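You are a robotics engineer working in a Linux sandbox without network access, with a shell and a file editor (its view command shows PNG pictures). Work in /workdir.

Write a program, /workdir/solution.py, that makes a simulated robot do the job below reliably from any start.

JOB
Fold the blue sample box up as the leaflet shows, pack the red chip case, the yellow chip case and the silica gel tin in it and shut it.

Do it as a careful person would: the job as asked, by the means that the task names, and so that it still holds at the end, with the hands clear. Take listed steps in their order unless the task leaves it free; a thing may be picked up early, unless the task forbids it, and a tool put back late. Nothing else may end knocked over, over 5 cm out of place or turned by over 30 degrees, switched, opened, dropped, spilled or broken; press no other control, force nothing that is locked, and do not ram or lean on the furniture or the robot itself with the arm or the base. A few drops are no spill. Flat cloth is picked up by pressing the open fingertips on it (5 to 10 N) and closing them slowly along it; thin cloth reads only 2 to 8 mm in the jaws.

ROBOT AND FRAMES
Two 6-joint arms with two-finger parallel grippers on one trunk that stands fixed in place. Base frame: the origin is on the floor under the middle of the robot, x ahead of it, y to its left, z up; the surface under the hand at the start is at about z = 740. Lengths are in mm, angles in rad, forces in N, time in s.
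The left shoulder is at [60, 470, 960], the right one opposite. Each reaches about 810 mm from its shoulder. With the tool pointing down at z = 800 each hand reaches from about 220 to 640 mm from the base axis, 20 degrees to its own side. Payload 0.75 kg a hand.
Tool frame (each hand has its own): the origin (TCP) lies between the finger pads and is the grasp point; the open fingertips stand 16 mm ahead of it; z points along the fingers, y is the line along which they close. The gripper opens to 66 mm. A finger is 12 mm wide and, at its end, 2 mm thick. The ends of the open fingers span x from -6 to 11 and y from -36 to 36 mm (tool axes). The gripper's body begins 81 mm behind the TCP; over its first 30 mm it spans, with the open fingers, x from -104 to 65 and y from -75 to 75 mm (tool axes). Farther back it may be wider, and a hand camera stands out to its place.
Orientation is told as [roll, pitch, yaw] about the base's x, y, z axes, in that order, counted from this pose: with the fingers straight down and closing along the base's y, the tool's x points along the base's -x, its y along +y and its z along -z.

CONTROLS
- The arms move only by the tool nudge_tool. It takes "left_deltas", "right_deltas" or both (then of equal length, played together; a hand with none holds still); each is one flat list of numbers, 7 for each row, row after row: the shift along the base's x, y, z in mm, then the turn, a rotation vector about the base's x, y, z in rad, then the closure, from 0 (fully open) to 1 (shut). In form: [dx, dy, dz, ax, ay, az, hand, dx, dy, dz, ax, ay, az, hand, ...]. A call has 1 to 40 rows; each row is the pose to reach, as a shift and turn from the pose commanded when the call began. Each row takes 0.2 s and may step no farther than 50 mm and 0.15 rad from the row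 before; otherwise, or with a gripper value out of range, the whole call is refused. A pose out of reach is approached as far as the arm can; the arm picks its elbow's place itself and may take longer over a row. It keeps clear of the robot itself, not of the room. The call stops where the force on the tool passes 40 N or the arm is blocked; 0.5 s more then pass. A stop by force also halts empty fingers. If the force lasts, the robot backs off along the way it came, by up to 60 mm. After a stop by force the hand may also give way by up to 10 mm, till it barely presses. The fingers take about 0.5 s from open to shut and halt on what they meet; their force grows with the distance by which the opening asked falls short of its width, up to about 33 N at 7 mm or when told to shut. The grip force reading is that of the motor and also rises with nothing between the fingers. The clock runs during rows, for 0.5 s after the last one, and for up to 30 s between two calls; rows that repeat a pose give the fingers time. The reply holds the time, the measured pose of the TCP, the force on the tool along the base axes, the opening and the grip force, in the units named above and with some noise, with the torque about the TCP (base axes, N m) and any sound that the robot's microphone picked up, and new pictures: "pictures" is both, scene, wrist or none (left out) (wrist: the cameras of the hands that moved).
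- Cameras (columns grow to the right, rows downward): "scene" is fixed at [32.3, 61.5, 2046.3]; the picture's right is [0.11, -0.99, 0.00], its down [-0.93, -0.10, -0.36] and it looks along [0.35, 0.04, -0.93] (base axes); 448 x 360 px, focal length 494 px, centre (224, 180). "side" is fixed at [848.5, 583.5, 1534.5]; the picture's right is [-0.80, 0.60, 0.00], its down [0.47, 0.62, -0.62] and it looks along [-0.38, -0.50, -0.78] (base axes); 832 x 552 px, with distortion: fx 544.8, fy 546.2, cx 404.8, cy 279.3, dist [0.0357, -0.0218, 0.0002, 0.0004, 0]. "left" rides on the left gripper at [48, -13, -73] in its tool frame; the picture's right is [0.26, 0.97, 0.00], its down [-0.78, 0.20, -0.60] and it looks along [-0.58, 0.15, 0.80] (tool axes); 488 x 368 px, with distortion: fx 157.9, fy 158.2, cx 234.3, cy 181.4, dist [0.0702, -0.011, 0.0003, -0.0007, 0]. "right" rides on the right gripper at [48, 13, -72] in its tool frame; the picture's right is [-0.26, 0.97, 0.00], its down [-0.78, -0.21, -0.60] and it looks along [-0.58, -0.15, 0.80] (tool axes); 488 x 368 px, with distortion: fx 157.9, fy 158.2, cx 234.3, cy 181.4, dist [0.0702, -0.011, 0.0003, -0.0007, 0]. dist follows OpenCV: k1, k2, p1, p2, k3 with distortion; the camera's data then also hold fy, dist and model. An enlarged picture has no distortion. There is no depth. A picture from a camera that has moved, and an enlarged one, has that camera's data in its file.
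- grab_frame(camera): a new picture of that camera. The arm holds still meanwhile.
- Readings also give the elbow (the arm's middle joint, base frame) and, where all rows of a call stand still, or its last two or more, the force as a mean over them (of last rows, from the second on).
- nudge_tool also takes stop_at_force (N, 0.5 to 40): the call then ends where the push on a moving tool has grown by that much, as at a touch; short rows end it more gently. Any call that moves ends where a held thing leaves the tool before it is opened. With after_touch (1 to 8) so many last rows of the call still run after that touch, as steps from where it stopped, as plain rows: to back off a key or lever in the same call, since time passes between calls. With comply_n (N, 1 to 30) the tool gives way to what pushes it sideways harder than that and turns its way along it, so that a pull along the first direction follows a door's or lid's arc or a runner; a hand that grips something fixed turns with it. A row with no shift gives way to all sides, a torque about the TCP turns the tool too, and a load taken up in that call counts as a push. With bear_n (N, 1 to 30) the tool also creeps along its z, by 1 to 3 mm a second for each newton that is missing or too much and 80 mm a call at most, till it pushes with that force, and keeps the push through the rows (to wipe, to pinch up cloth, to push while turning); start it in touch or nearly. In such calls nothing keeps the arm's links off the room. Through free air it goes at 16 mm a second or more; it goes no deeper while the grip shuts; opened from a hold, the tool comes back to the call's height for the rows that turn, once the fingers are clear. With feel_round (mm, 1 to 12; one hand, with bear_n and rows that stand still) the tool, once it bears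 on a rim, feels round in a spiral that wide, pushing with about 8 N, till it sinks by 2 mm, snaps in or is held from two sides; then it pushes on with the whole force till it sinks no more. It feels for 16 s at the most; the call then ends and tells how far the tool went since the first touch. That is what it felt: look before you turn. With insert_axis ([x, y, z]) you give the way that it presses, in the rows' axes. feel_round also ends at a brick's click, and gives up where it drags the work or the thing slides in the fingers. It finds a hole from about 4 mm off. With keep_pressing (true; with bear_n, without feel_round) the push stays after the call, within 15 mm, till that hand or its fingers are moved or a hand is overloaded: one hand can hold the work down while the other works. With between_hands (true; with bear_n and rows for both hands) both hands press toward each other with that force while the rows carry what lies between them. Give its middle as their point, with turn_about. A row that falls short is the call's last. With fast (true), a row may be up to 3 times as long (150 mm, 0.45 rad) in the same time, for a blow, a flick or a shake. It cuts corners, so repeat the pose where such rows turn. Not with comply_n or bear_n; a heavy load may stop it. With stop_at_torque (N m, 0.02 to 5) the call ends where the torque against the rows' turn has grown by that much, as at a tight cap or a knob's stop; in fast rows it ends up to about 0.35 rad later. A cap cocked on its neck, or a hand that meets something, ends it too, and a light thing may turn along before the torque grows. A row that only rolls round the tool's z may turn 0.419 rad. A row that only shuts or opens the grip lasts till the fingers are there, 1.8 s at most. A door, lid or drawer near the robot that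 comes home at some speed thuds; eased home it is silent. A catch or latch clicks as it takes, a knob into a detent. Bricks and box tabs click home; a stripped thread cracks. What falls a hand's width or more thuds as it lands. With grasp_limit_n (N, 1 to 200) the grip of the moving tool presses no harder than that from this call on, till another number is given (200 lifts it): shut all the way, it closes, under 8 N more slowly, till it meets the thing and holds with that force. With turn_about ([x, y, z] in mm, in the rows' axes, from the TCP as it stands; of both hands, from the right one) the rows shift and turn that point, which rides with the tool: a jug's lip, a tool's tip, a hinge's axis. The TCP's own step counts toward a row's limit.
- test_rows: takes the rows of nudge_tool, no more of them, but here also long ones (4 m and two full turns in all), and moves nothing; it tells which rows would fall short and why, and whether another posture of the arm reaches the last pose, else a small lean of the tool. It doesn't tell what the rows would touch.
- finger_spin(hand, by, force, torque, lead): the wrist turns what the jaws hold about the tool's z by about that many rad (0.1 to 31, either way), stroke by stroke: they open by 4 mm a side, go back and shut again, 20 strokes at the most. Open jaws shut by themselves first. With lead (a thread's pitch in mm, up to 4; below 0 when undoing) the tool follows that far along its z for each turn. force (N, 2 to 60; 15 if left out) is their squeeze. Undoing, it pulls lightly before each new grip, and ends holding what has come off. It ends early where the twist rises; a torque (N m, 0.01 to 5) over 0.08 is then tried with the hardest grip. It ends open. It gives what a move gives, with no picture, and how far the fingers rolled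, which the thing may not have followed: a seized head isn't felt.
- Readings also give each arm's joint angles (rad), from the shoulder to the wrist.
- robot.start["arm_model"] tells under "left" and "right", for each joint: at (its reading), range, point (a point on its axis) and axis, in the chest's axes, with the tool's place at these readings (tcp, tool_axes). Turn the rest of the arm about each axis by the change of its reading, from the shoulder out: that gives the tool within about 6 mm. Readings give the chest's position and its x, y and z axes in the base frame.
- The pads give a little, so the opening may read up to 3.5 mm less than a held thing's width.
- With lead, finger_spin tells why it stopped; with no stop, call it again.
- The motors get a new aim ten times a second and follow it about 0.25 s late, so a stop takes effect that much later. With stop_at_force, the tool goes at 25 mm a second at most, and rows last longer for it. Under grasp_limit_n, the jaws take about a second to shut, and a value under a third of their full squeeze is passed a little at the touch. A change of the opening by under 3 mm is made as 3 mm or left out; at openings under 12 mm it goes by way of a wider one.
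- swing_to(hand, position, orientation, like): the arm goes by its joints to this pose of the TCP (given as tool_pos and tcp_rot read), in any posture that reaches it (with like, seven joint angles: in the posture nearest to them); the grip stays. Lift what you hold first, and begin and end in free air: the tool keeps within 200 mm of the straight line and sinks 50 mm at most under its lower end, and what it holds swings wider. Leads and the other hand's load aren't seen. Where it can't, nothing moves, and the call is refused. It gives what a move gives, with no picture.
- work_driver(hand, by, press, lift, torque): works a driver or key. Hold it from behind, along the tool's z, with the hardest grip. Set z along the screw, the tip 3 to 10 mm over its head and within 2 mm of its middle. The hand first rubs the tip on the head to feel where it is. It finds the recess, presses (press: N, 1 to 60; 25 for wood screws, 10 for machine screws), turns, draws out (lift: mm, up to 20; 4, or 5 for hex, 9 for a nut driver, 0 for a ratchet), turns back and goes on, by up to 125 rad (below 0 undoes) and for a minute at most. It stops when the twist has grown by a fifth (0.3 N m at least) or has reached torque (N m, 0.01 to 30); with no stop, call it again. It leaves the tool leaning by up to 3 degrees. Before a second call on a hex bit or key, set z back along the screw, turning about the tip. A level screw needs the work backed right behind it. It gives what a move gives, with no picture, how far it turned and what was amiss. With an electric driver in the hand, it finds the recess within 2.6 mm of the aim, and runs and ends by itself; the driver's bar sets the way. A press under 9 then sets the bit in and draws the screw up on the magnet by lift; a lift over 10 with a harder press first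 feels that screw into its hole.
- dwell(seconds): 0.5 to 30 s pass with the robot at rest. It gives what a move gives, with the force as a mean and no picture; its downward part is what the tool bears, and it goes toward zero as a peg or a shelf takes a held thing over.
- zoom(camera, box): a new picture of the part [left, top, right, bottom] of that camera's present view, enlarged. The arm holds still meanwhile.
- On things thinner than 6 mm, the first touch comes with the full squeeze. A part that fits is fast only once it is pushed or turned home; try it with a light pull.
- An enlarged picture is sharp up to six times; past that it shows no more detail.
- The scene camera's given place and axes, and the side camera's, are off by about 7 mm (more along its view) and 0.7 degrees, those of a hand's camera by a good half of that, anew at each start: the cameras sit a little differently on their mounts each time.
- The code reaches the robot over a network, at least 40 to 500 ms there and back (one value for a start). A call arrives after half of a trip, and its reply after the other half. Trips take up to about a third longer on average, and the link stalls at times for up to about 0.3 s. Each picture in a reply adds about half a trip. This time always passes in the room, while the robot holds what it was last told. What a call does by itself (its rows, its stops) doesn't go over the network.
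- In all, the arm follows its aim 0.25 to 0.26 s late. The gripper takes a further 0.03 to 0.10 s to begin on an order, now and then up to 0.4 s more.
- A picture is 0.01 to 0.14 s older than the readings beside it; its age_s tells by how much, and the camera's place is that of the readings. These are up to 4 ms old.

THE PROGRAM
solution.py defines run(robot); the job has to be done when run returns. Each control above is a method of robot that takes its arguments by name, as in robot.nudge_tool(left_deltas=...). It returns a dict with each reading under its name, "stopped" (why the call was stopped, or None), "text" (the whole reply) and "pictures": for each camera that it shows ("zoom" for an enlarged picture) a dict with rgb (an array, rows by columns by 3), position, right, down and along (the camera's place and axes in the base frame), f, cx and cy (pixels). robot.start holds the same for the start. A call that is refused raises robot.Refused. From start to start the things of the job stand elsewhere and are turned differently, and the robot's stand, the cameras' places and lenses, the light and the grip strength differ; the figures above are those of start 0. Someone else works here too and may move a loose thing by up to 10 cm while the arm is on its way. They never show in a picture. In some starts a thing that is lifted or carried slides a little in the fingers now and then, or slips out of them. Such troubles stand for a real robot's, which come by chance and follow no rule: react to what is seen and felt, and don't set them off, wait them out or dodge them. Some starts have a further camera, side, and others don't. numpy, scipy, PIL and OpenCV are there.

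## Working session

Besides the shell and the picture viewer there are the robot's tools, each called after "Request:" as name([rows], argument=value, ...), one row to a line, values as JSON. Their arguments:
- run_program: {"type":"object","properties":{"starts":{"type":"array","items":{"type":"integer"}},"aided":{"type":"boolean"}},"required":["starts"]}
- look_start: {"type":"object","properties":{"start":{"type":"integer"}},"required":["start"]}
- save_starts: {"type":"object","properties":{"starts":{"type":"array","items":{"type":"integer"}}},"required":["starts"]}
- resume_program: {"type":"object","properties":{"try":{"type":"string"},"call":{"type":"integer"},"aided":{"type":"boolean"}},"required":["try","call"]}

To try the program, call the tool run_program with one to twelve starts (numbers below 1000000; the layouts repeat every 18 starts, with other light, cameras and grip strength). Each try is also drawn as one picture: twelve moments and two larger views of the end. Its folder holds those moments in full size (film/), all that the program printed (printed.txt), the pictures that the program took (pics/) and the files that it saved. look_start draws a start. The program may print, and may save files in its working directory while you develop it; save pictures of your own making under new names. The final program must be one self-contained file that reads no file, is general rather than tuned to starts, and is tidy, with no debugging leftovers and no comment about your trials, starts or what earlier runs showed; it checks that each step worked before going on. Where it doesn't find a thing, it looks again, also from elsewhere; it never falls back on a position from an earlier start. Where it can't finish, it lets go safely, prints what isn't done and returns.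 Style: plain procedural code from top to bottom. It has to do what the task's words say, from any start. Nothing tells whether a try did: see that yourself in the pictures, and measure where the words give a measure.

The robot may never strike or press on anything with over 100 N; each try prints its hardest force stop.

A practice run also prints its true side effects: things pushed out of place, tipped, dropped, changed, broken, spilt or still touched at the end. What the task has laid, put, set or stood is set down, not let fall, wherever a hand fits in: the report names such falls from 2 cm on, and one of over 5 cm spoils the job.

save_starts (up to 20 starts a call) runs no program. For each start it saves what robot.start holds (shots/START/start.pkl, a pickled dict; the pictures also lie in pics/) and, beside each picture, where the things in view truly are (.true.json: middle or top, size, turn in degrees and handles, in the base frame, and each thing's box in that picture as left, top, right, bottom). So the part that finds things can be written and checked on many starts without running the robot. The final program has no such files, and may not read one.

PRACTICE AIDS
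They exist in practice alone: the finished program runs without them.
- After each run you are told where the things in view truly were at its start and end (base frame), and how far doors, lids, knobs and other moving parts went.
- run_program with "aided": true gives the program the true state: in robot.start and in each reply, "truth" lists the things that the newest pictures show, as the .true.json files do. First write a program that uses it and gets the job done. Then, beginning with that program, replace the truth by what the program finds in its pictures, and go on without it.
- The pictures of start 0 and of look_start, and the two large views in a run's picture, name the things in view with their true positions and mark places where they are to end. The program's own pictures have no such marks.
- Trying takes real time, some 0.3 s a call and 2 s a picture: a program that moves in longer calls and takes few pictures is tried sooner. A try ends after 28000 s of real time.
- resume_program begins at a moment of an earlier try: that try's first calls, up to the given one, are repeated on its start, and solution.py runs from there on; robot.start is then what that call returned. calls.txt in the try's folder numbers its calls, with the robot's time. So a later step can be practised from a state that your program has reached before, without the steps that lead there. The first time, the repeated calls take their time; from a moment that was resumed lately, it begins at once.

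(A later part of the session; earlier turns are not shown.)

```bash
cd /workdir; cat dev/motion.py
```

```text
import numpy as np
import cv2
from scipy.ndimage import map_coordinates
from scipy.optimize import least_squares
from scipy.spatial.transform import Rotation

# ---------------------------------------------------------------- basics

HANDS = ("left", "right")
SIGN = {"left": 1.0, "right": -1.0}
TABLE = 740.0
DOWN = np.diag([-1.0, 1.0, -1.0])
UP = np.array([0.0, 0.0, 1.0])
TIP = np.array([3.4, 0.0, 16.0])
OPEN = 66.0
JOINTS = [0, 1, 3, 4, 5, 6]
Q_LOW = np.array([-3.05, -1.81, 0.3, -3.05, -1.83, -3.05])
Q_HIGH = np.array([3.05, 1.22, 3.1, 3.05, 2.19, 3.05])
SAG = np.array([0, 0.00276, 0.0023, 0.006, 0.008, 0])
RUB = np.array([0.002, 0.003, 0.0027, 0.002, 0.003, 0.002])
RUB_LOAD = np.array([0, 0.0016, 0.0015, 0, 0, 0])
CREEP = np.array([0.2, 0.1, 0.25, 0.2, 0.2, 0.2])
STIFF = np.array([73.0, 280, 300, 90, 140, 15])
S = {}


class Trouble(Exception):
    pass


def unit(v):
    v = np.asarray(v, float)
    return v / np.linalg.norm(v)


def turn(v):
    return cv2.Rodrigues(np.asarray(v, float))[0]


def turn_of(R):
    return Rotation.from_matrix(R).as_rotvec()


def rot_x(a):
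    c, s = np.cos(a), np.sin(a)
    return np.array([[1, 0, 0], [0, c, -s], [0, s, c]])


def rot_y(a):
    c, s = np.cos(a), np.sin(a)
    return np.array([[c, 0, s], [0, 1, 0], [-s, 0, c]])


def rot_z(a):
    c, s = np.cos(a), np.sin(a)
    return np.array([[c, -s, 0], [s, c, 0], [0, 0, 1]])


def wrap(a):
    return (a + np.pi) % (2 * np.pi) - np.pi


# ---------------------------------------------------------------- the arms' model

def chain(hand, q):
    """Joint axes, points on them, and the TCP's place and axes."""
    m = SIGN[hand]
    shoulder = np.array([60.0, 470.0 * m, 960.0])
    upper = rot_z(-m * q[0]) @ rot_y(q[1])
    elbow = shoulder + upper @ [59.7, 0, 299.9]
    fore = upper @ rot_y(q[2])
    wrist = elbow + 299.85 * fore[:, 2]
    palm = fore @ rot_z(-m * q[3]) @ rot_y(q[4])
    R = palm @ rot_z(-m * q[5])
    axes = np.array([-m * UP, upper[:, 1], upper[:, 1], -m * fore[:, 2], palm[:, 1], -m * R[:, 2]])
    points = np.array([shoulder, shoulder, elbow, elbow, wrist, wrist])
    return axes, points, wrist + 199.75 * R[:, 2], R


def torques(axes, points, at, force):
    return (axes * np.cross((at - points) / 1000, force)).sum(1)


def weight_torques(hand, q):
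    axes, points, _, R = chain(hand, q)
    shoulder, elbow, wrist = points[1], points[2], points[4]
    masses = [(0.79, 0.25 * shoulder + 0.75 * elbow, 2), (0.73, 0.37 * elbow + 0.63 * wrist, 3),
              (0.7, wrist + R @ [-8, 0, 104], 6)]
    return sum(torques(axes, points, at, -9.81 * kg * UP) * (np.arange(6) < n) for kg, at, n in masses)


def true_pose(hand, q, errors=None, load=None):
    """Where the TCP truly is at these joint readings."""
    e = S["errors"][hand] if errors is None else errors
    load = weight_torques(hand, q) if load is None else load
    _, points, p, R = chain(hand, q + e[:6] + e[6:12] * load)
    lean = turn([e[15], e[16], 0])
    return points[0] + e[12:15] + lean @ (p - points[0]), lean @ R


def ideal_joints(hand, p, R):
    m = SIGN[hand]
    w = p - 199.75 * R[:, 2] - [60.0, 470.0 * m, 960.0]
    upper, fore, bend = np.hypot(59.7, 299.9), 299.85, np.arctan2(59.7, 299.9)
    heading = np.arctan2(w[1], w[0])
    elbow = np.arccos(np.clip((w @ w - upper ** 2 - fore ** 2) / (2 * upper * fore), -1, 0.99))
    lift = np.arctan2(np.hypot(w[0], w[1]), w[2]) - np.arctan2(fore * np.sin(elbow), upper + fore * np.cos(elbow))
    M = (rot_z(heading) @ rot_y(lift + elbow)).T @ R
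    return np.array([-m * heading, lift - bend, elbow + bend, -m * np.arctan2(M[1, 2], M[0, 2]),
                     np.arccos(np.clip(M[2, 2], -1, 1)), -m * np.arctan2(M[2, 1], -M[2, 0])])


def joints_for(hand, tip, R, q, hold=0.0):
    """The joint readings that truly put the fingertips here; hold resists changes of the wrist's joints from q."""
    start, q = q, q.copy()
    damping = np.array([3, 3, 3, hold, 3, hold]) ** 2
    for _ in range(20):
        p, turned = true_pose(hand, q)
        now = p + turned @ TIP
        miss = np.r_[tip - now, 40 * turn_of(R @ turned.T)]
        axes, points, _, _ = chain(hand, q + S["errors"][hand][:6])
        J = np.hstack([np.cross(axes, now - points), 40 * axes]).T
        step = np.linalg.solve(J.T @ J + np.diag(damping) + np.eye(6), J.T @ miss + damping * (start - q) * (hold > 0))
        q = np.clip(q + step * min(1, 0.4 / (np.abs(step).max() + 1e-9)), Q_LOW, Q_HIGH)
        if np.abs(step).max() < 2e-4:
            break
    return q, np.linalg.norm(miss)


def posture(hand, tip, R):
    """The joints for this pose, with the wrist bent the usual way."""
    return joints_for(hand, tip, R, np.clip(ideal_joints(hand, tip - R @ TIP, R), Q_LOW, Q_HIGH), 2.0)[0]


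def reach_with(hand, tip, q):
    """Puts the fingertips here by the first three joints alone."""
    q = q.copy()
    for _ in range(12):
        p, R = true_pose(hand, q)
        axes, points, _, _ = chain(hand, q)
        J = np.cross(axes[:3], p + R @ TIP - points[:3]).T
        step = np.linalg.solve(J.T @ J + 900 * np.eye(3), J.T @ (tip - p - R @ TIP))
        q[:3] = np.clip(q[:3] + step, Q_LOW[:3], Q_HIGH[:3])
        if np.abs(step).max() < 2e-4:
            break
    return q


# ---------------------------------------------------------------- moving

def read_pose(reply, hand):
    R = Rotation.from_euler("xyz", reply[hand + "_tcp_rot"]).as_matrix() @ DOWN
    return np.array(reply[hand + "_tool_pos"], float), R


def take(reply):
    S["reply"] = reply
    for hand in HANDS:
        if hand + "_joint angles" in reply:
            q = np.array(reply[hand + "_joint angles"], float)[JOINTS]
            axes, points, p, _ = chain(hand, q)
            J = np.cross(axes, p - points).T
            miss = np.array(reply[hand + "_tool_pos"]) - p
            S["q"][hand] = q + J.T @ np.linalg.solve(J @ J.T + 300 ** 2 * np.eye(3), miss)
            S["gap"][hand], S["readings"] = reply[hand + "_finger_gap"], reply
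    return reply


def tip_now(hand):
    p, R = true_pose(hand, S["q"][hand])
    return p + R @ TIP, R


def aim_for(hand, q, way, push):
    """The joint aim that brings the soft, rubbing joints to q, coming this way and pushing so."""
    load = weight_torques(hand, q)
    axes, points, p, R = chain(hand, q)
    return (q - SAG * load + way * (RUB + RUB_LOAD * np.abs(load))
            + torques(axes, points, p + R @ TIP, push) / STIFF)


def send(aims, grips, **options):
    """Plays joint aims (one list a hand) as rows of nudge_tool."""
    hands = list(aims)
    rows = {h: [] for h in hands}
    last = {h: S["aim"][h] for h in hands}
    for k in range(len(aims[hands[0]])):
        legs = {}
        for h in hands:
            (p0, R0), last[h] = last[h], chain(h, aims[h][k])[2:]
            legs[h] = (p0, R0, last[h][0] - p0, turn_of(last[h][1] @ R0.T))
        parts = 1 + int(max(max(np.linalg.norm(leg[2]) / 49, np.linalg.norm(leg[3]) / 0.145) for leg in legs.values()))
        for h, (p0, R0, shift, swing) in legs.items():
            rows[h] += [(p0 + shift * t, turn(swing * t) @ R0, grips[h][k]) for t in np.arange(1, parts + 1) / parts]
    total = len(rows[hands[0]])
    size = int(np.ceil(total / np.ceil(total / 40)))
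    for first in range(0, total, size):
        call = {k: v for k, v in options.items() if k != "pictures" or first + size >= total}
        for h in hands:
            p0, R0 = S["aim"][h]
            flat = []
            for p, R, grip in rows[h][first:first + size]:
                flat += [*(p - p0), *turn_of(R @ R0.T), grip]
            call[h + "_deltas"] = [float(v) for v in flat]
            S["aim"][h], S["grip"][h] = (p, R), grip
        reply = take(S["robot"].nudge_tool(**call))
        odd = [l for l in reply["text"].split("\n") if not l.startswith(("left", "right", "time", "chest", "stop"))]
        if odd:
            print("   TEXT", odd, {k: v for k, v in reply.items() if not k.startswith(("left", "right", "time", "chest", "stop", "text", "truth", "pic"))})
        if reply["stopped"]:
            print("STOPPED", reply["stopped"])
            for h in hands:
                S["aim"][h] = chain(h, aim_for(h, S["q"][h], 0, np.zeros(3)))[2:]
            break
    S.setdefault("log", []).append({h: (aims[h][-1], S["q"][h], reply[h + "_ft_force"], reply[h + "_ft_torque"]) for h in hands})
    return reply


def play(paths, rest=1, **options):
    """Follows paths of (joints, grip, push), one a hand, making up for sag and friction."""
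    count = max(len(path) for path in paths.values())
    aims, grips = {h: [] for h in paths}, {h: [] for h in paths}
    before = {h: (S["q"][h], S["grip"][h], S["push"][h]) for h in paths}
    ways = {h: np.zeros(6) for h in paths}

    def add(states):
        for h, (q, grip, push) in states.items():
            aims[h].append(aim_for(h, q, ways[h], push))
            grips[h].append(grip)
    for k in range(count + rest):
        here = {h: path[min(k, len(path) - 1)] for h, path in paths.items()}
        old = ways
        ways = {h: np.clip((1 - CREEP) * old[h] + (here[h][0] - before[h][0]) / 0.001, -1, 1) for h in paths}
        if any(np.abs(ways[h] - old[h])[:3].max() > 0.9 for h in paths):
            add(before)
        add(here)
        before = here
    ways = {h: np.zeros(6) for h in paths}
    add(before)
    for h in paths:
        p, R = true_pose(h, before[h][0])
        S["goal"][h], S["push"][h] = (p + R @ TIP, R), before[h][2]
    return send(aims, grips, **options)


def to(p, R=None, gap=None, push=(0, 0, 0), step=30, free=False):
    """A way point for the point between the fingertips, step mm a row; a free move turns the wrist joint by joint."""
    return {"p": np.asarray(p, float), "R": R, "gap": gap, "push": np.asarray(push, float), "step": step, "free": free}


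def trace(hand, route):
    q, grip, push = S["q"][hand], S["grip"][hand], S["push"][hand]
    p, R = tip_now(hand)
    path, worst = [], 0
    for w in route:
        R1 = R if w["R"] is None else w["R"]
        grip1 = grip if w["gap"] is None else float(np.clip(1 - w["gap"] / OPEN, 0, 1))
        q0, q1 = q, posture(hand, w["p"], R1) if w["free"] else q
        swing = turn_of(R1 @ R.T)
        n = max(1, int(max(np.linalg.norm(w["p"] - p) / w["step"], np.linalg.norm(swing) / min(0.125, 0.015 * w["step"]),
                           np.abs(q1 - q0).max() / 0.2, np.linalg.norm(w["push"] - push) / 2.5, abs(grip1 - grip) * 3) + 0.99))
        for t in np.arange(1, n + 1) / n:
            if w["free"]:
                q = reach_with(hand, p + (w["p"] - p) * t, np.r_[q[:3], (q0 + (q1 - q0) * t)[3:]])
            else:
                q, miss = joints_for(hand, p + (w["p"] - p) * t, turn(swing * t) @ R, q, 8.0)
                worst = max(worst, miss)
            path.append((q, grip + (grip1 - grip) * t, push + (w["push"] - push) * t))
        p, R, grip, push = w["p"], R1, grip1, w["push"]
    if worst > 2:
        print("   REACH", hand, round(worst, 1))
    return path


def move(routes, **options):
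    reply = play({h: trace(h, route) for h, route in routes.items()}, **options)
    for h, route in routes.items():
        if route[-1]["free"] and not reply.get("stopped"):
            anchor(h)
    return reply


def anchor(hand):
    """After a move through free air: a clear miss shows that the robot's command has shifted against the aim."""
    (goal, R_goal), (p, R), (aim, R_aim) = S["goal"][hand], tip_now(hand), S["aim"][hand]
    twist = R @ R_goal.T
    if np.linalg.norm(p - goal) > 3 or np.linalg.norm(turn_of(twist)) > 0.04:
        print("   ANCHOR", hand, np.round(p - goal), np.degrees(turn_of(twist)).round())
        S["aim"][hand] = aim + p - R @ TIP - goal + R_goal @ TIP, twist @ R_aim


def settle(hands, within=1.0, tries=3):
    """Creeps up on the last goal till the fingertips are there."""
    goals = {h: S["goal"][h] for h in hands}
    extra = {h: np.zeros(3) for h in hands}
    for _ in range(tries):
        paths = {}
        for h in hands:
            miss = goals[h][0] - tip_now(h)[0]
            if np.linalg.norm(miss) > within:
                paths[h] = [(reach_with(h, goals[h][0] + extra[h], S["q"][h]), S["grip"][h], S["push"][h])]
                extra[h] += 0.7 * miss
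        if not paths:
            break
        play(paths)
    S["goal"].update(goals)


def attitude(heading, tilt, roll):
    """Tool axes: leaning tilt degrees from straight down toward heading, then rolled about the fingers."""
    return rot_z(np.radians(heading)) @ rot_y(-np.radians(tilt)) @ DOWN @ rot_z(np.radians(roll))


def swing(hand, q):
    p, R = chain(hand, q)[2:]
    like = np.insert(q, 2, 0.0)
    take(S["robot"].swing_to(hand=hand, position=p.tolist(), like=like.tolist(),
                             orientation=Rotation.from_matrix(R @ DOWN).as_euler("xyz").tolist()))
    S["aim"][hand], S["push"][hand] = (p, R), np.zeros(3)


def begin(robot):
    S.clear()
    S.update(robot=robot, q={}, gap={}, goal={})
    take(robot.start)
    S["errors"] = {h: np.zeros(23) for h in HANDS}
    S["aim"] = {h: read_pose(robot.start, h) for h in HANDS}
    S["grip"] = {h: 0.0 for h in HANDS}
    S["push"] = {h: np.zeros(3) for h in HANDS}
```

```bash
cd /workdir; cat dev/steps.py dev/work.py dev/dbg.py dev/setup_.py
```

```text
from judge import *
L, F = "left", "right"
HOME = (400, 25, rad(-45))


def over(p, R, gap, height=100, step=15):
    """Comes through free air to a place over p, then down."""
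    return [to([p[0], p[1], TABLE + height], R, gap, free=True), to(p + 8 * UP, step=step)]


def rise(hand, height=100):
    p = tip_now(hand)[0]
    return [to(p, step=4), to([p[0], p[1], max(p[2], TABLE + height)], step=20)]


def hold(u, v, R, gap=44, height=100, force=20):
    return over(B(u, v, 5), R, gap, height) + [to(B(u, v, 4), push=-force * UP, step=4)]


def pinch():
    V = D(0, 1, 0)
    move({L: hold(0, 110, A(-90, 35, 180), 30),
          F: over(B(2, -69, 5), A(90, 30, 0), 66) + [to(B(2, -69, 5), push=-10 * UP, step=4), to(B(2, -76, 4), push=-3 * V - 12 * UP, step=1)]})
    move({F: [to(B(2, -75, 3), push=-12 * UP, step=1), to(B(2, -75, 3), gap=40, push=-12 * UP, step=1)]}, rest=4, grasp_limit_n=14); report('pinch')
    move({L: rise(L) + [to(B(-100, 200, 200), A(-50, 10, 0), free=True)]})
    move({F: [to(B(2, -75, 3), step=4), to(B(2, -75, 30), step=8)]})
    S["box"][:3] = HOME
    lay(*HOME)
    move({F: [to(B(0, -75, 60), A(90, 24, 0), step=8)]}); look('moved', [F])


def fold_sides():
    lay(*HOME, 80, 14, 10, (0, -75, 0))
    near = lambda a, z, depth, off=0: side_pose(-1, a, 0, z, depth, -25, -1, off)
    far = lambda a, z, depth, off=0: side_pose(1, a, 0, z, depth, 30, -1, off)
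    move({F: [to(B(0, -75, 0), A(90, 38, 0), step=8)], L: [to(*near(5, 30, -45), 40, free=True)]}); look('rolled')
    move({L: [to(*near(5, 1, -15), step=15), to(*near(5, 1, 25), step=8), to(*near(5, 1, 25), gap=0)]}, rest=3, grasp_limit_n=200); look('grip')
    move({F: [to(B(0, -75, 0), gap=60), to(B(0, -90, 50), step=15), to(B(80, -150, 100), step=30)]}); look('released', [L])
    lay(*HOME, 85, 0, 0)
    move({L: [to(*near(5, 1, 25), step=8)], F: [to(*far(25, 0, -70), 66, free=True), to(*far(25, -50, -25), step=15)]}); look('level')
    move({F: [to(*far(25, -50, 25), step=8), to(*far(25, -50, 25), gap=0)]}, rest=3, grasp_limit_n=200); look('grip')
    if not globals().get('DRY') and S['gap'][F] < 1: raise Trouble('missed')
    lay(*HOME)
    steps = ((30, 45), (40, 35), (50, 25), (60, 12), (70, 4), (82, 3), (95, 3))
    move({L: [to(*near(a, z, 25), step=30) for a, z in steps], F: [to(*far(a, z, 25), step=30) for a, z in steps]}); look('95')
    move({h: [to(*pose(a, 2, 25), step=30) for a in (85, 75, 65, 58)] + [to(*pose(58, 2, 25), gap=36), to(*pose(58, 2, -30), step=12)]
          for h, pose in ((L, near), (F, far))}); look('let go')


def side_point(s, a, r=40):
    return B(s * (81.5 + r * np.cos(rad(a)) + 3 * np.sin(rad(a))), 0, 1.35 + r * np.sin(rad(a)) - 3 * np.cos(rad(a)))


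def push_sides(angle):
    hands = ((L, -1, A(-30, 45, -90)), (F, 1, A(150, 45, 90)))
    move({h: [to(B(s * 150, 0, 70), R, 0, free=True), to(B(s * 140, 0, 22), step=15)] for h, s, R in hands})
    move({h: [to(side_point(s, a), step=8) for a in np.linspace(40, angle, 12)] for h, s, R in hands}, rest=2); look(f'pushed {angle}')
    move({h: [to(side_point(s, a), step=12) for a in np.linspace(angle, 70, 7)] + [to(B(s * 130, 0, 90), step=20)] for h, s, R in hands}); look('free', [])


def fold_ear(hand, s, e, R, angle):
    move({hand: over(ear_point(s, e, 0, R, 22), R, 0) + [to(ear_point(s, e, 0, R, 22))]})
    move({hand: [to(ear_point(s, e, b, R), step=8) for b in np.linspace(0, angle, 14)]}, rest=2); look(f'ear {s} {e} to {angle}', [hand])
    move({hand: [to(ear_point(s, e, b, R, 3), step=15) for b in np.linspace(angle, 70, 5)] + [to(ear_point(s, e, 70, R, 3) + 70 * UP, step=20)]}); look('  free', [])


def fold_ears():
    move({F: hold(-10, -55, A(80, 25, 0)), L: [to(B(-100, 150, 120), A(-60, 30, -45), free=True)]})
    fold_ear(L, -1, 1, A(-60, 30, -45), 150)
    fold_ear(L, 1, 1, A(-10, 30, -135), 150)
    move({F: rise(F) + [to(B(60, -170, 110), A(150, 30, 0), 0, free=True)], L: [to(B(0, 100, 110), A(-75, 22, 180), 40, free=True)]})
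    move({L: hold(0, 20, A(-75, 22, 180), 40)})
    fold_ear(F, 1, -1, A(150, 30, 0), 150)
    fold_ear(F, -1, -1, A(165, 20, -45), 150)


FRONT = (420, 25, rad(-15))


def tip_forward():
    """Breaks the front crease against the table."""
    here = S["box"][:3].copy()
    S["box"][:3] = FRONT
    grip = lambda a, depth: side_pose(-1, a, -40, 1.35, depth, -52, 1)
    move({F: rise(F) + [to(B(80, -260, 110), A(110, 25, 0), 40, free=True)]})
    move({L: rise(L) + [to(*grip(88, -40), 44, free=True), to(*grip(88, 28), step=10), to(*grip(88, 28), gap=0)]}, rest=3, grasp_limit_n=200); look('grip', [L])
    route = []
    lay(*here, 12); route.append(to(*grip(94, 28), step=8))
    lay(*FRONT, 12); route.append(to(*grip(94, 28), step=12))
    move({L: route}); look('carried', [L])
    for pitches in ((10, 20, 30), (40, 56)):
        route = []
        for pitch in pitches:
            lay(*FRONT, 4, -pitch, 0, (0, -86.6, 0)); route.append(to(*grip(94, 28), step=8))
        move({L: route}); look(f'pitch {pitch}', [L])
    route = []
    for pitch in (40, 20, 0):
        lay(*FRONT, 2, -pitch, 0, (0, -86.6, 0)); route.append(to(*grip(94, 28), step=12))
    move({L: route + [to(*grip(90, 28)), to(*grip(90, 28), gap=36), to(*grip(90, -40), step=12)]}); look('down', [L])


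def front_point(a, r):
    return B(28, -86.6 - r * np.cos(rad(a)), 1.35 + r * np.sin(rad(a)))


def leading(v, z, tilt, gap, **k):
    """The finger that is ahead at this place."""
    R = A(90, tilt, 90)
    return to(B(28, v, z) - gap / 2 * D(0, np.cos(rad(tilt)), np.sin(rad(tilt))), R, gap, **k)


def raise_front():
    V, spot = D(0, 1, 0), B(-24, 24, 4)
    R = A(105, 42, 90)
    move({L: hold(-24, 24, A(-80, 28, 180), 36), F: [to(B(28, -215, 60), R, 0, free=True), to(B(28, -208, 9), step=12)]}); look('under')
    move({F: [to(front_point(a, r), step=6) for a, r in ((4, 104), (12, 99), (25, 92), (40, 84), (55, 76))]
          + [to(front_point(70, 74), A(90, 35, 90), step=8), leading(-92, 74, 32, 0, step=8), leading(-88, 74, 32, 36, push=3 * V)]}); look('up')
    route = []
    for psi, r, tilt, force in ((15, 21, 32, 12), (45, 18, 25, 15), (70, 17, 20, 17), (90, 17, 15, 18)):
        push = force * D(0, np.cos(rad(psi + 10)), -np.sin(rad(psi + 10)))
        route.append(leading(-86.6 + r * np.sin(rad(psi)) - 2 * np.cos(rad(psi)), 52.35 + r * np.cos(rad(psi)), tilt, 36, push=push, step=4))
    move({F: route}); look('topped')
    move({F: [leading(v, z, t, g, push=-f * UP, step=6) for v, z, t, g, f in ((-55, 50, 10, 60, 4), (-48, 40, 5, 66, 4), (-48, 10, 0, 66, 3))]}); look('down')
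    move({F: [to(B(28, -73, 10), gap=28, step=6), to(B(28, -82, 10), gap=0, step=4)]}, rest=4, grasp_limit_n=200); look('squeezed')
from check import *
from setup_ import *
import check, motion
rad = np.radians


def lay(x, y, yaw, z=0, pitch=0, roll=0, about=(0, 0, 0)):
    """Sets the work frame: the box at this place, raised by z, front end up by pitch, lid hand's side up by roll."""
    flat = rot_z(yaw) * [S.get("mirror", 1), 1, 1]
    axes = flat @ rot_x(-rad(pitch)) @ rot_y(rad(roll))
    S["frame"] = np.array([x, y, TABLE + z]) + (flat - axes) @ about, axes


def D(u, v, z):
    """A direction of the work frame; u runs from the lid hand's side to the front hand's."""
    return S["frame"][1] @ [u, v, z]


def B(u, v, z):
    return S["frame"][0] + D(u, v, z)


def tool(z, x):
    z = unit(z)
    y = unit(np.cross(z, x))
    return np.column_stack([np.cross(y, z), y, z])


def A(heading, tilt, roll):
    R = attitude(heading, tilt, roll)
    return tool(D(*R[:, 2]), D(*R[:, 0]))


def local(p):
    return (p - S["frame"][0]) @ S["frame"][1]


def where(h):
    return local(tip_now(h)[0])


def sync():
    """dev: box from truth"""
    if globals().get("DRY"): return lay(*S["box"][:3])
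    grab("scene"); T = truth_of()
    b = T["blue sample box"]
    names = {"front": "front wall", "top": "wall top", "inner": "inner wall", "back": "back wall", "lid": "lid", "flap": "lid flap"}
    for s, t in (("-", "left"), ("+", "right")):
        names.update({"side" + s: t + " side", "front ear" + s: t + " front ear", "back ear" + s: t + " back ear", "wing" + s: t + " lid wing"})
    S["box"][:3] = b["centre"][0], b["centre"][1], rad(b["yaw"])
    for k, n in names.items():
        if n in T: S["box"][2 + PART[k]] = rad(T[n]["now"])


    lay(*S["box"][:3])


def look(tag,hands=HANDS):
    if not globals().get("DRY"): grab("scene")
    report(tag,hands)
from vision import *
import pickle,os,json
np.set_printoptions(suppress=True,precision=1,linewidth=200)
def overlay(view,box,name=None,scale=2,edges=None):
    cam=camera_of(view); im=cv2.resize(view['rgb'],None,fx=scale,fy=scale,interpolation=cv2.INTER_CUBIC)
    Rs,ts=panel_frames(box); W=np.einsum('nij,nj->ni',Rs[RIM_PANEL],RIM_AT)+ts[RIM_PANEL]
    for u,v in (project(view,cam,W)+0.5)*scale:
        if abs(u)<5e3 and abs(v)<5e3: cv2.circle(im,(int(u),int(v)),1,(255,0,0),-1)
    if edges is not None:
        for u,v in (edges['px']+0.5)*scale: cv2.circle(im,(int(u),int(v)),1,(0,255,0),-1)
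    if name: cv2.imwrite(name,im[...,::-1])
    return im
def truth_of(r=None):
    r=r or S['reply']; return {t['name'].replace('blue sample box ',''):t for t in r.get('truth',[])}
def tilt_of(T):
    if not T.get('blue sample box',{}).get('tilt'): return ''
    v=[np.array(t['axis'])*(1 if 'left' in n else -1) for n,t in T.items() if n.endswith(' side')]
    u=[np.array(t['axis'])*(1 if n in('back wall','lid','lid flap') else -1) for n,t in T.items() if n in('back wall','front wall','lid','inner wall')]
    return (f' pitch{-np.degrees(np.mean(v,0)[2]):.0f}' if v else '')+(f' roll{-np.degrees(np.mean(u,0)[2]):.0f}' if u else '')
def angles(r=None):
    T=truth_of(r); b=T.get('blue sample box',{})
    return str([int(x) for x in b.get('centre',[])]).replace(' ','')+str(b.get('yaw'))+tilt_of(T)+' '+' '.join(f"{''.join(w[0] if i<len(n.split())-1 else w for i,w in enumerate(n.split()))}={t['now']:.0f}" for n,t in sorted(T.items()) if 'now' in t and abs(t['now'])>1.5)
def report(tag='',hands=HANDS):
    r=S['readings']; s=f"{tag} t={r['time']:.0f}"
    for h in hands:
        if h in S['goal']:
            g,R=S['goal'][h]; p,Rn=tip_now(h); L=lambda v:v@S['frame'][1]
            i=lambda v:'['+','.join(str(int(round(x))) for x in v)+']'
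            s+=f" | {h[0]} {i(L(p-S['frame'][0]))} e{i(L(p-g))} {np.degrees(np.linalg.norm(turn_of(Rn@R.T))):.0f}d F{i(L(np.array(r[h+'_ft_force'])))} g{S['gap'][h]}"
    print(s,'|',angles() if 'truth' in S['reply'] else '')
def save_state(name='state.pkl'):
    pickle.dump({k:v for k,v in S.items() if k not in('robot',)},open(name,'wb'))
def load_state(robot,path):
    S.clear(); S.update(pickle.load(open(path,'rb'))); S['robot']=robot; take(robot.start)
def ncall():
    return S['robot'].n
class Counter:
    def __init__(s,robot,n=0): s.r=robot; s.n=n; s.start=robot.start; s.Refused=robot.Refused
    def __getattr__(s,k):
        f=getattr(s.r,k)
        def g(**a): s.n+=1; return f(**a)
        return g
def checkpoint(tag):
    S['n']=ncall(); save_state(f'cp_{tag}.pkl'); print(f'CHECKPOINT {tag} call {S["n"]} ')
def resume(robot,path):
    load_state(robot,path); S['robot']=Counter(robot,S['n'])
from vision import *
FLAT = np.zeros(len(PANELS) + 2)


def park(hands=HANDS):
    routes = {}
    for h in hands:
        p = tip_now(h)[0]
        routes[h] = [to([p[0], p[1], max(p[2], 900)], step=40),
                     to([300, 400 * SIGN[h], 1000], attitude(-15 * SIGN[h], 10, 0), step=45, free=True)]
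    move(routes)


def survey():
    S["wide"] = {v["name"]: v for v in views_of(S["robot"].start) if v["name"] not in HANDS}
    for name in S["wide"]:
        S["errors"][name] = np.zeros(6)
    for h in HANDS:
        swing(h, ideal_joints(h, np.array([300, 400 * SIGN[h], 1020.]), attitude(-15 * SIGN[h], 10, 0)))
    score, box = search_box(grab("scene"), FLAT)
    print("blank", score, box[:3])
    views = [zoom_on(name, np.vstack(box_hulls(box)), 50) for name in S["wide"]]
    middle = on_panel(box, "floor", 0, 70)
    looks = [(-40, 150, 170, -40, 5, 0), (-50, 90, 110, -50, 20, 0), (-20, 110, 100, -95, 35, 60), (20, 120, 100, -90, 35, -50),
             (-40, 150, 90, -50, 10, -110), (-70, 140, 100, 0, 35, -60), (-60, 150, 90, -10, 30, 60), (-50, 150, 80, -50, 5, 100)]
    for dx, dy, dz, heading, tilt, roll in looks:
        routes = {h: [to([middle[0] + dx, np.clip(middle[1], -120, 120) + dy * SIGN[h], TABLE + dz],
                                attitude(heading * SIGN[h], tilt, roll * SIGN[h]), step=40, free=True)] for h in HANDS}
        views += views_of(move(routes, rest=2, pictures="wrist"))
    S["box"], agree = calibrate(views, box)
    print("calibrated", agree, S["box"][:3])
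    return views
```

```bash
cd /workdir; cat dev/vision.py
```

```text
from motion import *

# ---------------------------------------------------------------- the box's model
# Box frame: origin under the middle of the floor panel, u across, v toward the lid, z up.

CARD = 2.7


def both_halves(half):
    return half + [(-u, v) for u, v in half[::-1]]


def make_panels():
    """name, parent, a point of the crease, the crease's axis, outline in the flat blank."""
    panels = [
        ("floor", None, (0, 0), (1, 0), both_halves([(81.5, -86.6), (81.5, 86.6)])),
        ("front", "floor", (0, -86.6), (-1, 0), both_halves([(81.5, -86.6), (83.1, -92), (83.1, -137.6)])),
        ("top", "front", (0, -137.6), (-1, 0), both_halves([(78.7, -137.6), (78.5, -144.4)])),
        ("inner", "top", (0, -144.4), (-1, 0),
         both_halves([(78.5, -144.4), (75, -192), (63, -192), (60, -195), (30, -195), (27, -192)])),
        ("back", "floor", (0, 86.6), (1, 0), both_halves([(81.5, 86.6), (81.5, 137.5)])),
        ("lid", "back", (0, 137.5), (1, 0), both_halves([(77.8, 137.5), (77.8, 300.4)])),
        ("flap", "lid", (0, 300.4), (1, 0), both_halves([(72, 300.4), (60.2, 342)]))]
    wing = [(77, 143.8), (85.7, 145.4), (93.5, 150.5), (103, 160.6), (111.7, 174), (120.1, 190.7), (120.1, 276), (77, 293)]
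    ear = [(84.8, 83.2), (84.8, 141.5), (120.2, 141.5), (130.6, 121.5), (130.6, 83.2)]
    for s, tag in ((-1, "-"), (1, "+")):
        panels += [
            ("side" + tag, "floor", (81.5 * s, 0), (0, -s),
             [(u * s, v) for u, v in [(81.5, -83.2), (132.7, -83.2), (132.7, 83.2), (81.5, 83.2)]]),
            ("front ear" + tag, "side" + tag, (0, -83.2), (-1, 0), [(u * s, -v) for u, v in ear]),
            ("back ear" + tag, "side" + tag, (0, 83.2), (1, 0), [(u * s, v) for u, v in ear]),
            ("wing" + tag, "lid", (77 * s, 0), (0, -s), [(u * s, v) for u, v in wing])]
    return panels


PANELS = make_panels()
PART = {panel[0]: i for i, panel in enumerate(PANELS)}


def make_rim():
    """Points along the panels' outlines: panel, place, outward direction."""
    rim = []
    for i, panel in enumerate(PANELS):
        poly = np.array(panel[4], float)
        sense = np.sign(cv2.contourArea(poly.astype(np.float32), True))
        for a, b in zip(poly, np.roll(poly, -1, 0)):
            length = np.linalg.norm(b - a)
            if length > 7:
                d = (b - a) / length
                for t in np.linspace(1.5, length - 1.5, 2 * max(1, int(length / 6)) + 1)[1::2]:
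                    rim.append([i, *(a + d * t), CARD / 2, sense * d[1], -sense * d[0], 0])
    rim = np.array(rim)
    return rim[:, 0].astype(int), rim[:, 1:4], rim[:, 4:7]


RIM_PANEL, RIM_AT, RIM_OUT = make_rim()


def panel_frames(box):
    """box = x, y, yaw and the fold of each panel after the floor; gives each panel's turn and shift."""
    Rs, ts = [rot_z(box[2])], [np.array([box[0], box[1], TABLE])]
    for i, (_, parent, at, axis, _) in enumerate(PANELS[1:], 1):
        Q = rot_x(axis[0] * box[2 + i]) if axis[0] else rot_y(axis[1] * box[2 + i])
        pivot = np.array([*at, CARD / 2])
        Rs.append(Rs[PART[parent]] @ Q)
        ts.append(ts[PART[parent]] + Rs[PART[parent]] @ (pivot - Q @ pivot))
    return np.array(Rs), np.array(ts)


def on_panel(box, name, u, v, lift=0.0):
    Rs, ts = panel_frames(box)
    return Rs[PART[name]] @ [u, v, CARD / 2 + lift] + ts[PART[name]]


def box_hulls(box):
    Rs, ts = panel_frames(box)
    return [np.array([[u, v, CARD / 2] for u, v in panel[4]]) @ R.T + t for panel, R, t in zip(PANELS, Rs, ts)]


def block(xs, ys, zs):
    return np.array([[x, y, z] for x in xs for y in ys for z in zs], float)


def hand_hulls(hand, p, R, gap):
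    """Convex pieces of the gripper, the two fingers first."""
    finger = np.vstack([block((-2, 9), (0, 2), (16,)), block((-27, 28), (3, 23), (-45,)), block((-22, 22), (5, 25), (-81,))])
    pieces = [(finger + [0, gap / 2, 0]) * [1, s, 1] for s in (1, -1)]
    pieces += [block((-24, 24), (-75, 75), (-81, -115)), block((20, 63), np.array([-13, 13]) - 13 * SIGN[hand], (-64, -92)),
               block((-106, -20), (-22, 22), (-84, -135)), block((-30, 30), (-30, 30), (-115, -220))]
    return [piece @ R.T + p for piece in pieces]


def arm_hulls(hand, q, gap):
    points = chain(hand, q + S["errors"][hand][:6])[1] + S["errors"][hand][12:15]
    cube = block((-28, 28), (-28, 28), (-28, 28))
    return hand_hulls(hand, *true_pose(hand, q), gap) + [np.vstack([cube + points[2], cube + points[4]]),
                                                         np.vstack([1.5 * cube + points[1], 1.5 * cube + points[2]])]


# ---------------------------------------------------------------- pictures

def make_view(name, picture, reply):
    """A picture without distortion, with all that is needed to place its camera."""
    rgb, f = picture["rgb"], picture["f"]
    if "dist" in picture:
        K = np.array([[f, 0, picture["cx"] - 0.5], [0, picture.get("fy", f), picture["cy"] - 0.5], [0, 0, 1]])
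        ideal = K.copy()
        ideal[1, 1] = f
        maps = cv2.initUndistortRectifyMap(K, np.asarray(picture["dist"], float), None, ideal, rgb.shape[1::-1], cv2.CV_32FC1)
        rgb = cv2.remap(rgb, *maps, cv2.INTER_CUBIC)
    U, _, V = np.linalg.svd(np.column_stack([picture[k] for k in ("right", "down", "along")]))
    view = {"name": name, "rgb": rgb, "f": f, "centre": np.array([picture["cx"], picture["cy"]]) - 0.5,
            "read": (np.array(picture["position"], float), U @ V), "q": dict(S["q"]), "gap": dict(S["gap"])}
    if name in HANDS:
        view["load"] = weight_torques(name, S["q"][name])
    return view


def camera_of(view, errors=None):
    """The camera's true place and axes."""
    name, (at, axes) = view["name"], view["read"]
    e = S["errors"][name] if errors is None else errors
    if name not in HANDS:
        return at + e[:3], turn(e[3:]) @ axes
    p0, R0 = chain(name, view["q"][name])[2:]
    p, R = true_pose(name, view["q"][name], e, view["load"])
    return p + R @ (R0.T @ (at - p0) + e[17:20]), R @ turn(e[20:23]) @ R0.T @ axes


def project(view, camera, points):
    local = (np.atleast_2d(points) - camera[0]) @ camera[1]
    return view["centre"] + view["f"] * local[:, :2] / np.maximum(local[:, 2:], 1e-3)


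def paint(mask, view, camera, points, value=1, convex=True):
    local = (points - camera[0]) @ camera[1]
    near = 12.0
    if local[:, 2].min() < near:
        ahead, behind = local[local[:, 2] >= near], local[local[:, 2] < near]
        cuts = [a + (b - a) * (a[2] - near) / (a[2] - b[2]) for a in ahead for b in behind]
        local, convex = np.array(list(ahead) + cuts), True
    if len(local) > 2:
        px = np.round(8 * (view["centre"] + view["f"] * local[:, :2] / local[:, 2:])).astype(np.int32)
        cv2.fillPoly(mask, [cv2.convexHull(px) if convex else px], value, shift=3)


def robot_mask(view, camera, margin=2):
    mask = np.zeros(view["rgb"].shape[:2], np.uint8)
    for hand in HANDS:
        hulls = arm_hulls(hand, view["q"][hand], view["gap"][hand])
        for hull in hulls[:2] if hand == view["name"] else hulls:
            paint(mask, view, camera, hull)
    return cv2.dilate(mask, np.ones((2 * margin + 1,) * 2, np.uint8))


def sample(image, px, fill=0.0, order=1):
    return map_coordinates(image, [px[..., 1], px[..., 0]], order=order, cval=fill)


def colours(view):
    """How blue and how bright each pixel is."""
    if "blue" not in view:
        rgb = cv2.GaussianBlur(view["rgb"].astype(np.float32), (0, 0), 0.7)
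        view["blue"], view["bright"] = rgb[..., 2] - rgb[..., 0], rgb.mean(2)
    return view["blue"], view["bright"]


def find_edges(view, camera, box, reach):
    """Matches the model's outline with the places where the picture's blue ends, within reach pixels."""
    Rs, ts = panel_frames(box)
    R, t = Rs[RIM_PANEL], ts[RIM_PANEL]
    local = RIM_AT.copy()
    facing = ((camera[0] - np.einsum("nij,nj->ni", R, local) - t) * R[:, :, 2]).sum(1)
    local[:, 2] += np.sign(facing) * CARD / 2
    world, out = np.einsum("nij,nj->ni", R, local) + t, np.einsum("nij,nj->ni", R, RIM_OUT)
    px = project(view, camera, world)
    along = project(view, camera, world + np.cross(out, R[:, :, 2])) - px
    normal = along[:, ::-1] * [1, -1] / (np.linalg.norm(along, axis=1)[:, None] + 1e-9)
    normal *= np.sign(((project(view, camera, world + out) - px) * normal).sum(1))[:, None]
    depth = (world - camera[0]) @ camera[1][:, 2]
    model = np.zeros(view["rgb"].shape[:2], np.uint8)
    for hull in box_hulls(box):
        paint(model, view, camera, hull, convex=False)
    scale = view["f"] / np.maximum(depth, 20)
    clear = (depth > 20) & (np.abs(facing) > 0.12 * np.linalg.norm(world - camera[0], axis=1))
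    for gap in (2.0 + 1.0 * scale, 3.0 + 3.5 * scale):
        clear &= sample(model, px + gap[:, None] * normal, 1, 0) == 0
    index = np.flatnonzero(clear)
    px, normal = px[index], normal[index]
    steps = np.arange(-reach - 3, reach + 3.01, 0.5)
    line = px[:, None] + steps[None, :, None] * normal[:, None]
    blue, bright = (sample(image, line, np.nan) for image in colours(view))
    hidden = sample(robot_mask(view, camera), line, 1, 0)
    with np.errstate(invalid="ignore"):
        good = ((blue[:, :-12] > 12 + 0.12 * bright[:, :-12]) & (blue[:, 12:] < 0.45 * blue[:, :-12])
                & (bright[:, 12:] > 0.45 * bright[:, :-12]) & (hidden[:, 12:] + hidden[:, :-12] == 0))
    drop = np.where(good, np.nan_to_num(blue[:, 4:-8] - blue[:, 8:-4]), 0)
    best = (drop * (1 - 0.5 * np.abs(steps[6:-6]) / reach)).argmax(1)
    rows = np.arange(len(index))
    found = (drop[rows, best] > 6) & (best > 0) & (best < drop.shape[1] - 1)
    near = np.clip(best[:, None] + np.arange(-3, 4), 0, drop.shape[1] - 1)
    weight = np.maximum(drop[rows[:, None], near] - 0.5 * drop[rows, best][:, None], 0) + 1e-9
    shift = (weight * steps[6:-6][near]).sum(1) / weight.sum(1)
    return {"panel": RIM_PANEL[index][found], "local": local[index][found], "normal": normal[found],
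            "px": (px + shift[:, None] * normal)[found], "sought": int((hidden[:, len(steps) // 2] == 0).sum())}


def edge_misses(view, camera, frames, edges):
    world = np.einsum("nij,nj->ni", frames[0][edges["panel"]], edges["local"]) + frames[1][edges["panel"]]
    return ((project(view, camera, world) - edges["px"]) * edges["normal"]).sum(1)


def fit_edges(views, start, spread, unpack, reaches, guess=None):
    """Robust least squares over the values that unpack(view, x) turns into a camera and a box."""
    x = (start if guess is None else guess).copy()
    for reach in reaches:
        edges = [find_edges(view, *unpack(view, x), reach) for view in views]
        slopes = []
        for view, e in zip(views, edges):
            def misses(y):
                camera, box = unpack(view, y)
                return edge_misses(view, camera, panel_frames(box), e)
            r = misses(x)
            J = np.zeros((len(r), len(x)))
            for i in view.get("uses", np.flatnonzero(spread)):
                y = x.copy()
                y[i] += 0.01 * spread[i]
                J[:, i] = (misses(y) - r) / 0.01
            slopes.append((r, J))
        r, J = np.concatenate([s[0] for s in slopes]), np.vstack([s[1] for s in slopes])
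        prior = np.divide(x - start, spread, out=np.zeros(len(x)), where=spread > 0)
        step = np.zeros(len(x))
        for _ in range(6):
            w = 1 / (1 + ((r + J @ step) / (0.3 * reach)) ** 2) / (0.5 * reach) ** 2
            H = J.T @ (J * w[:, None]) + np.eye(len(x))
            step = -np.linalg.solve(H, J.T @ (w * r) + prior)
        x += step * spread
    agree = np.sum(np.abs(r + J @ step) < 1.2) / max(1, sum(e["sought"] for e in edges))
    return x, spread * np.sqrt(np.diag(np.linalg.inv(H))), agree


def views_of(reply):
    return [make_view(name, picture, reply) for name, picture in reply["pictures"].items()]


def grab(name):
    reply = take(S["robot"].grab_frame(camera=name))
    return make_view(name, reply["pictures"][name], reply)


def zoom_on(name, points, margin):
    """An enlarged picture of a fixed camera that holds these points."""
    wide = S["wide"][name]
    camera = camera_of(wide)
    px = project(wide, camera, points)
    pad = margin * wide["f"] / np.linalg.norm(np.mean(points, 0) - camera[0])
    size = np.array(wide["rgb"].shape[1::-1], float)
    low, high = np.clip(px.min(0) - pad, 0, size - 20), np.clip(px.max(0) + pad, 20, size)
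    reply = take(S["robot"].zoom(camera=name, box=[float(v) for v in (*low, *high)]))
    return make_view(name, reply["pictures"]["zoom"], reply)


def table_map(view, image, xs, ys, z=TABLE):
    """The picture as it lies on a level plane: rows along x, columns along y."""
    X, Y = np.meshgrid(xs, ys, indexing="ij")
    px = project(view, camera_of(view), np.column_stack([X.ravel(), Y.ravel(), np.full(X.size, z)]))
    px = px.reshape(*X.shape, 2).astype(np.float32)
    return cv2.remap(image, px[..., 0], px[..., 1], cv2.INTER_LINEAR)


def search_box(view, box):
    """Tries all places and turns of the box, folded as given, on the blue of a view from above."""
    cell, half = 4.0, 95
    xs, ys = np.arange(250 - half * cell, 680 + half * cell, cell), np.arange(-400 - half * cell, 400 + half * cell, cell)
    blue, bright = colours(view)
    score = np.where(blue > 12 + 0.12 * bright, 1, -1).astype(np.float32) * (robot_mask(view, camera_of(view)) == 0)
    plan = table_map(view, score, xs, ys)
    best = (-np.inf, None)
    for yaw in np.radians(np.arange(0, 360, 3)):
        shape = np.zeros((2 * half + 1,) * 2, np.uint8)
        for hull in box_hulls(np.r_[0, 0, yaw, box[3:]]):
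            cv2.fillPoly(shape, [np.round(hull[:, 1::-1] / cell + half).astype(np.int32)], 1)
        pattern = 2.0 * shape - cv2.dilate(shape, np.ones((11, 11), np.uint8))
        match = cv2.matchTemplate(plan, pattern.astype(np.float32), cv2.TM_CCORR) / np.abs(pattern).sum()
        i, j = np.unravel_index(match.argmax(), match.shape)
        if match[i, j] > best[0]:
            best = (match[i, j], np.r_[xs[i + half], ys[j + half], yaw, box[3:]])
    return best


# ---------------------------------------------------------------- calibration

ARM_SPREAD = np.r_[0.02, 0.02, 0.02, 0.05, 0.05, 0.05, 0, 0.001, 0.003, 0.005, 0.005, 0, 8, 8, 6, 0.008, 0.008,
                   2, 2, 2, 0.006, 0.006, 0.006]
CAMERA_SPREAD = np.r_[6, 6, 8, 0.01, 0.01, 0.01]


def calibrate(views, box):
    """Fits the errors of the arms and of all cameras, and the blank's place, to views of the flat blank."""
    names = sorted({view["name"] for view in views})
    spreads = [ARM_SPREAD if name in HANDS else CAMERA_SPREAD for name in names]
    ends = np.cumsum([3] + [len(s) for s in spreads])
    span = {name: slice(a, b) for name, a, b in zip(names, ends, ends[1:])}
    spread = np.concatenate([[30, 30, 0.1]] + spreads)
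    for view in views:
        view["uses"] = [i for i in np.r_[0:3, span[view["name"]]] if spread[i] > 0]

    def unpack(view, x):
        return camera_of(view, x[span[view["name"]]]), np.r_[x[:3], box[3:]]
    x, _, agree = fit_edges(views, np.r_[box[:3], np.zeros(len(spread) - 3)], spread, unpack, (28, 22, 16, 10, 6, 4, 2, 2))
    for name in names:
        S["errors"][name] = x[span[name]]
    for view in views:
        del view["uses"]
    return np.r_[x[:3], box[3:]], agree
```

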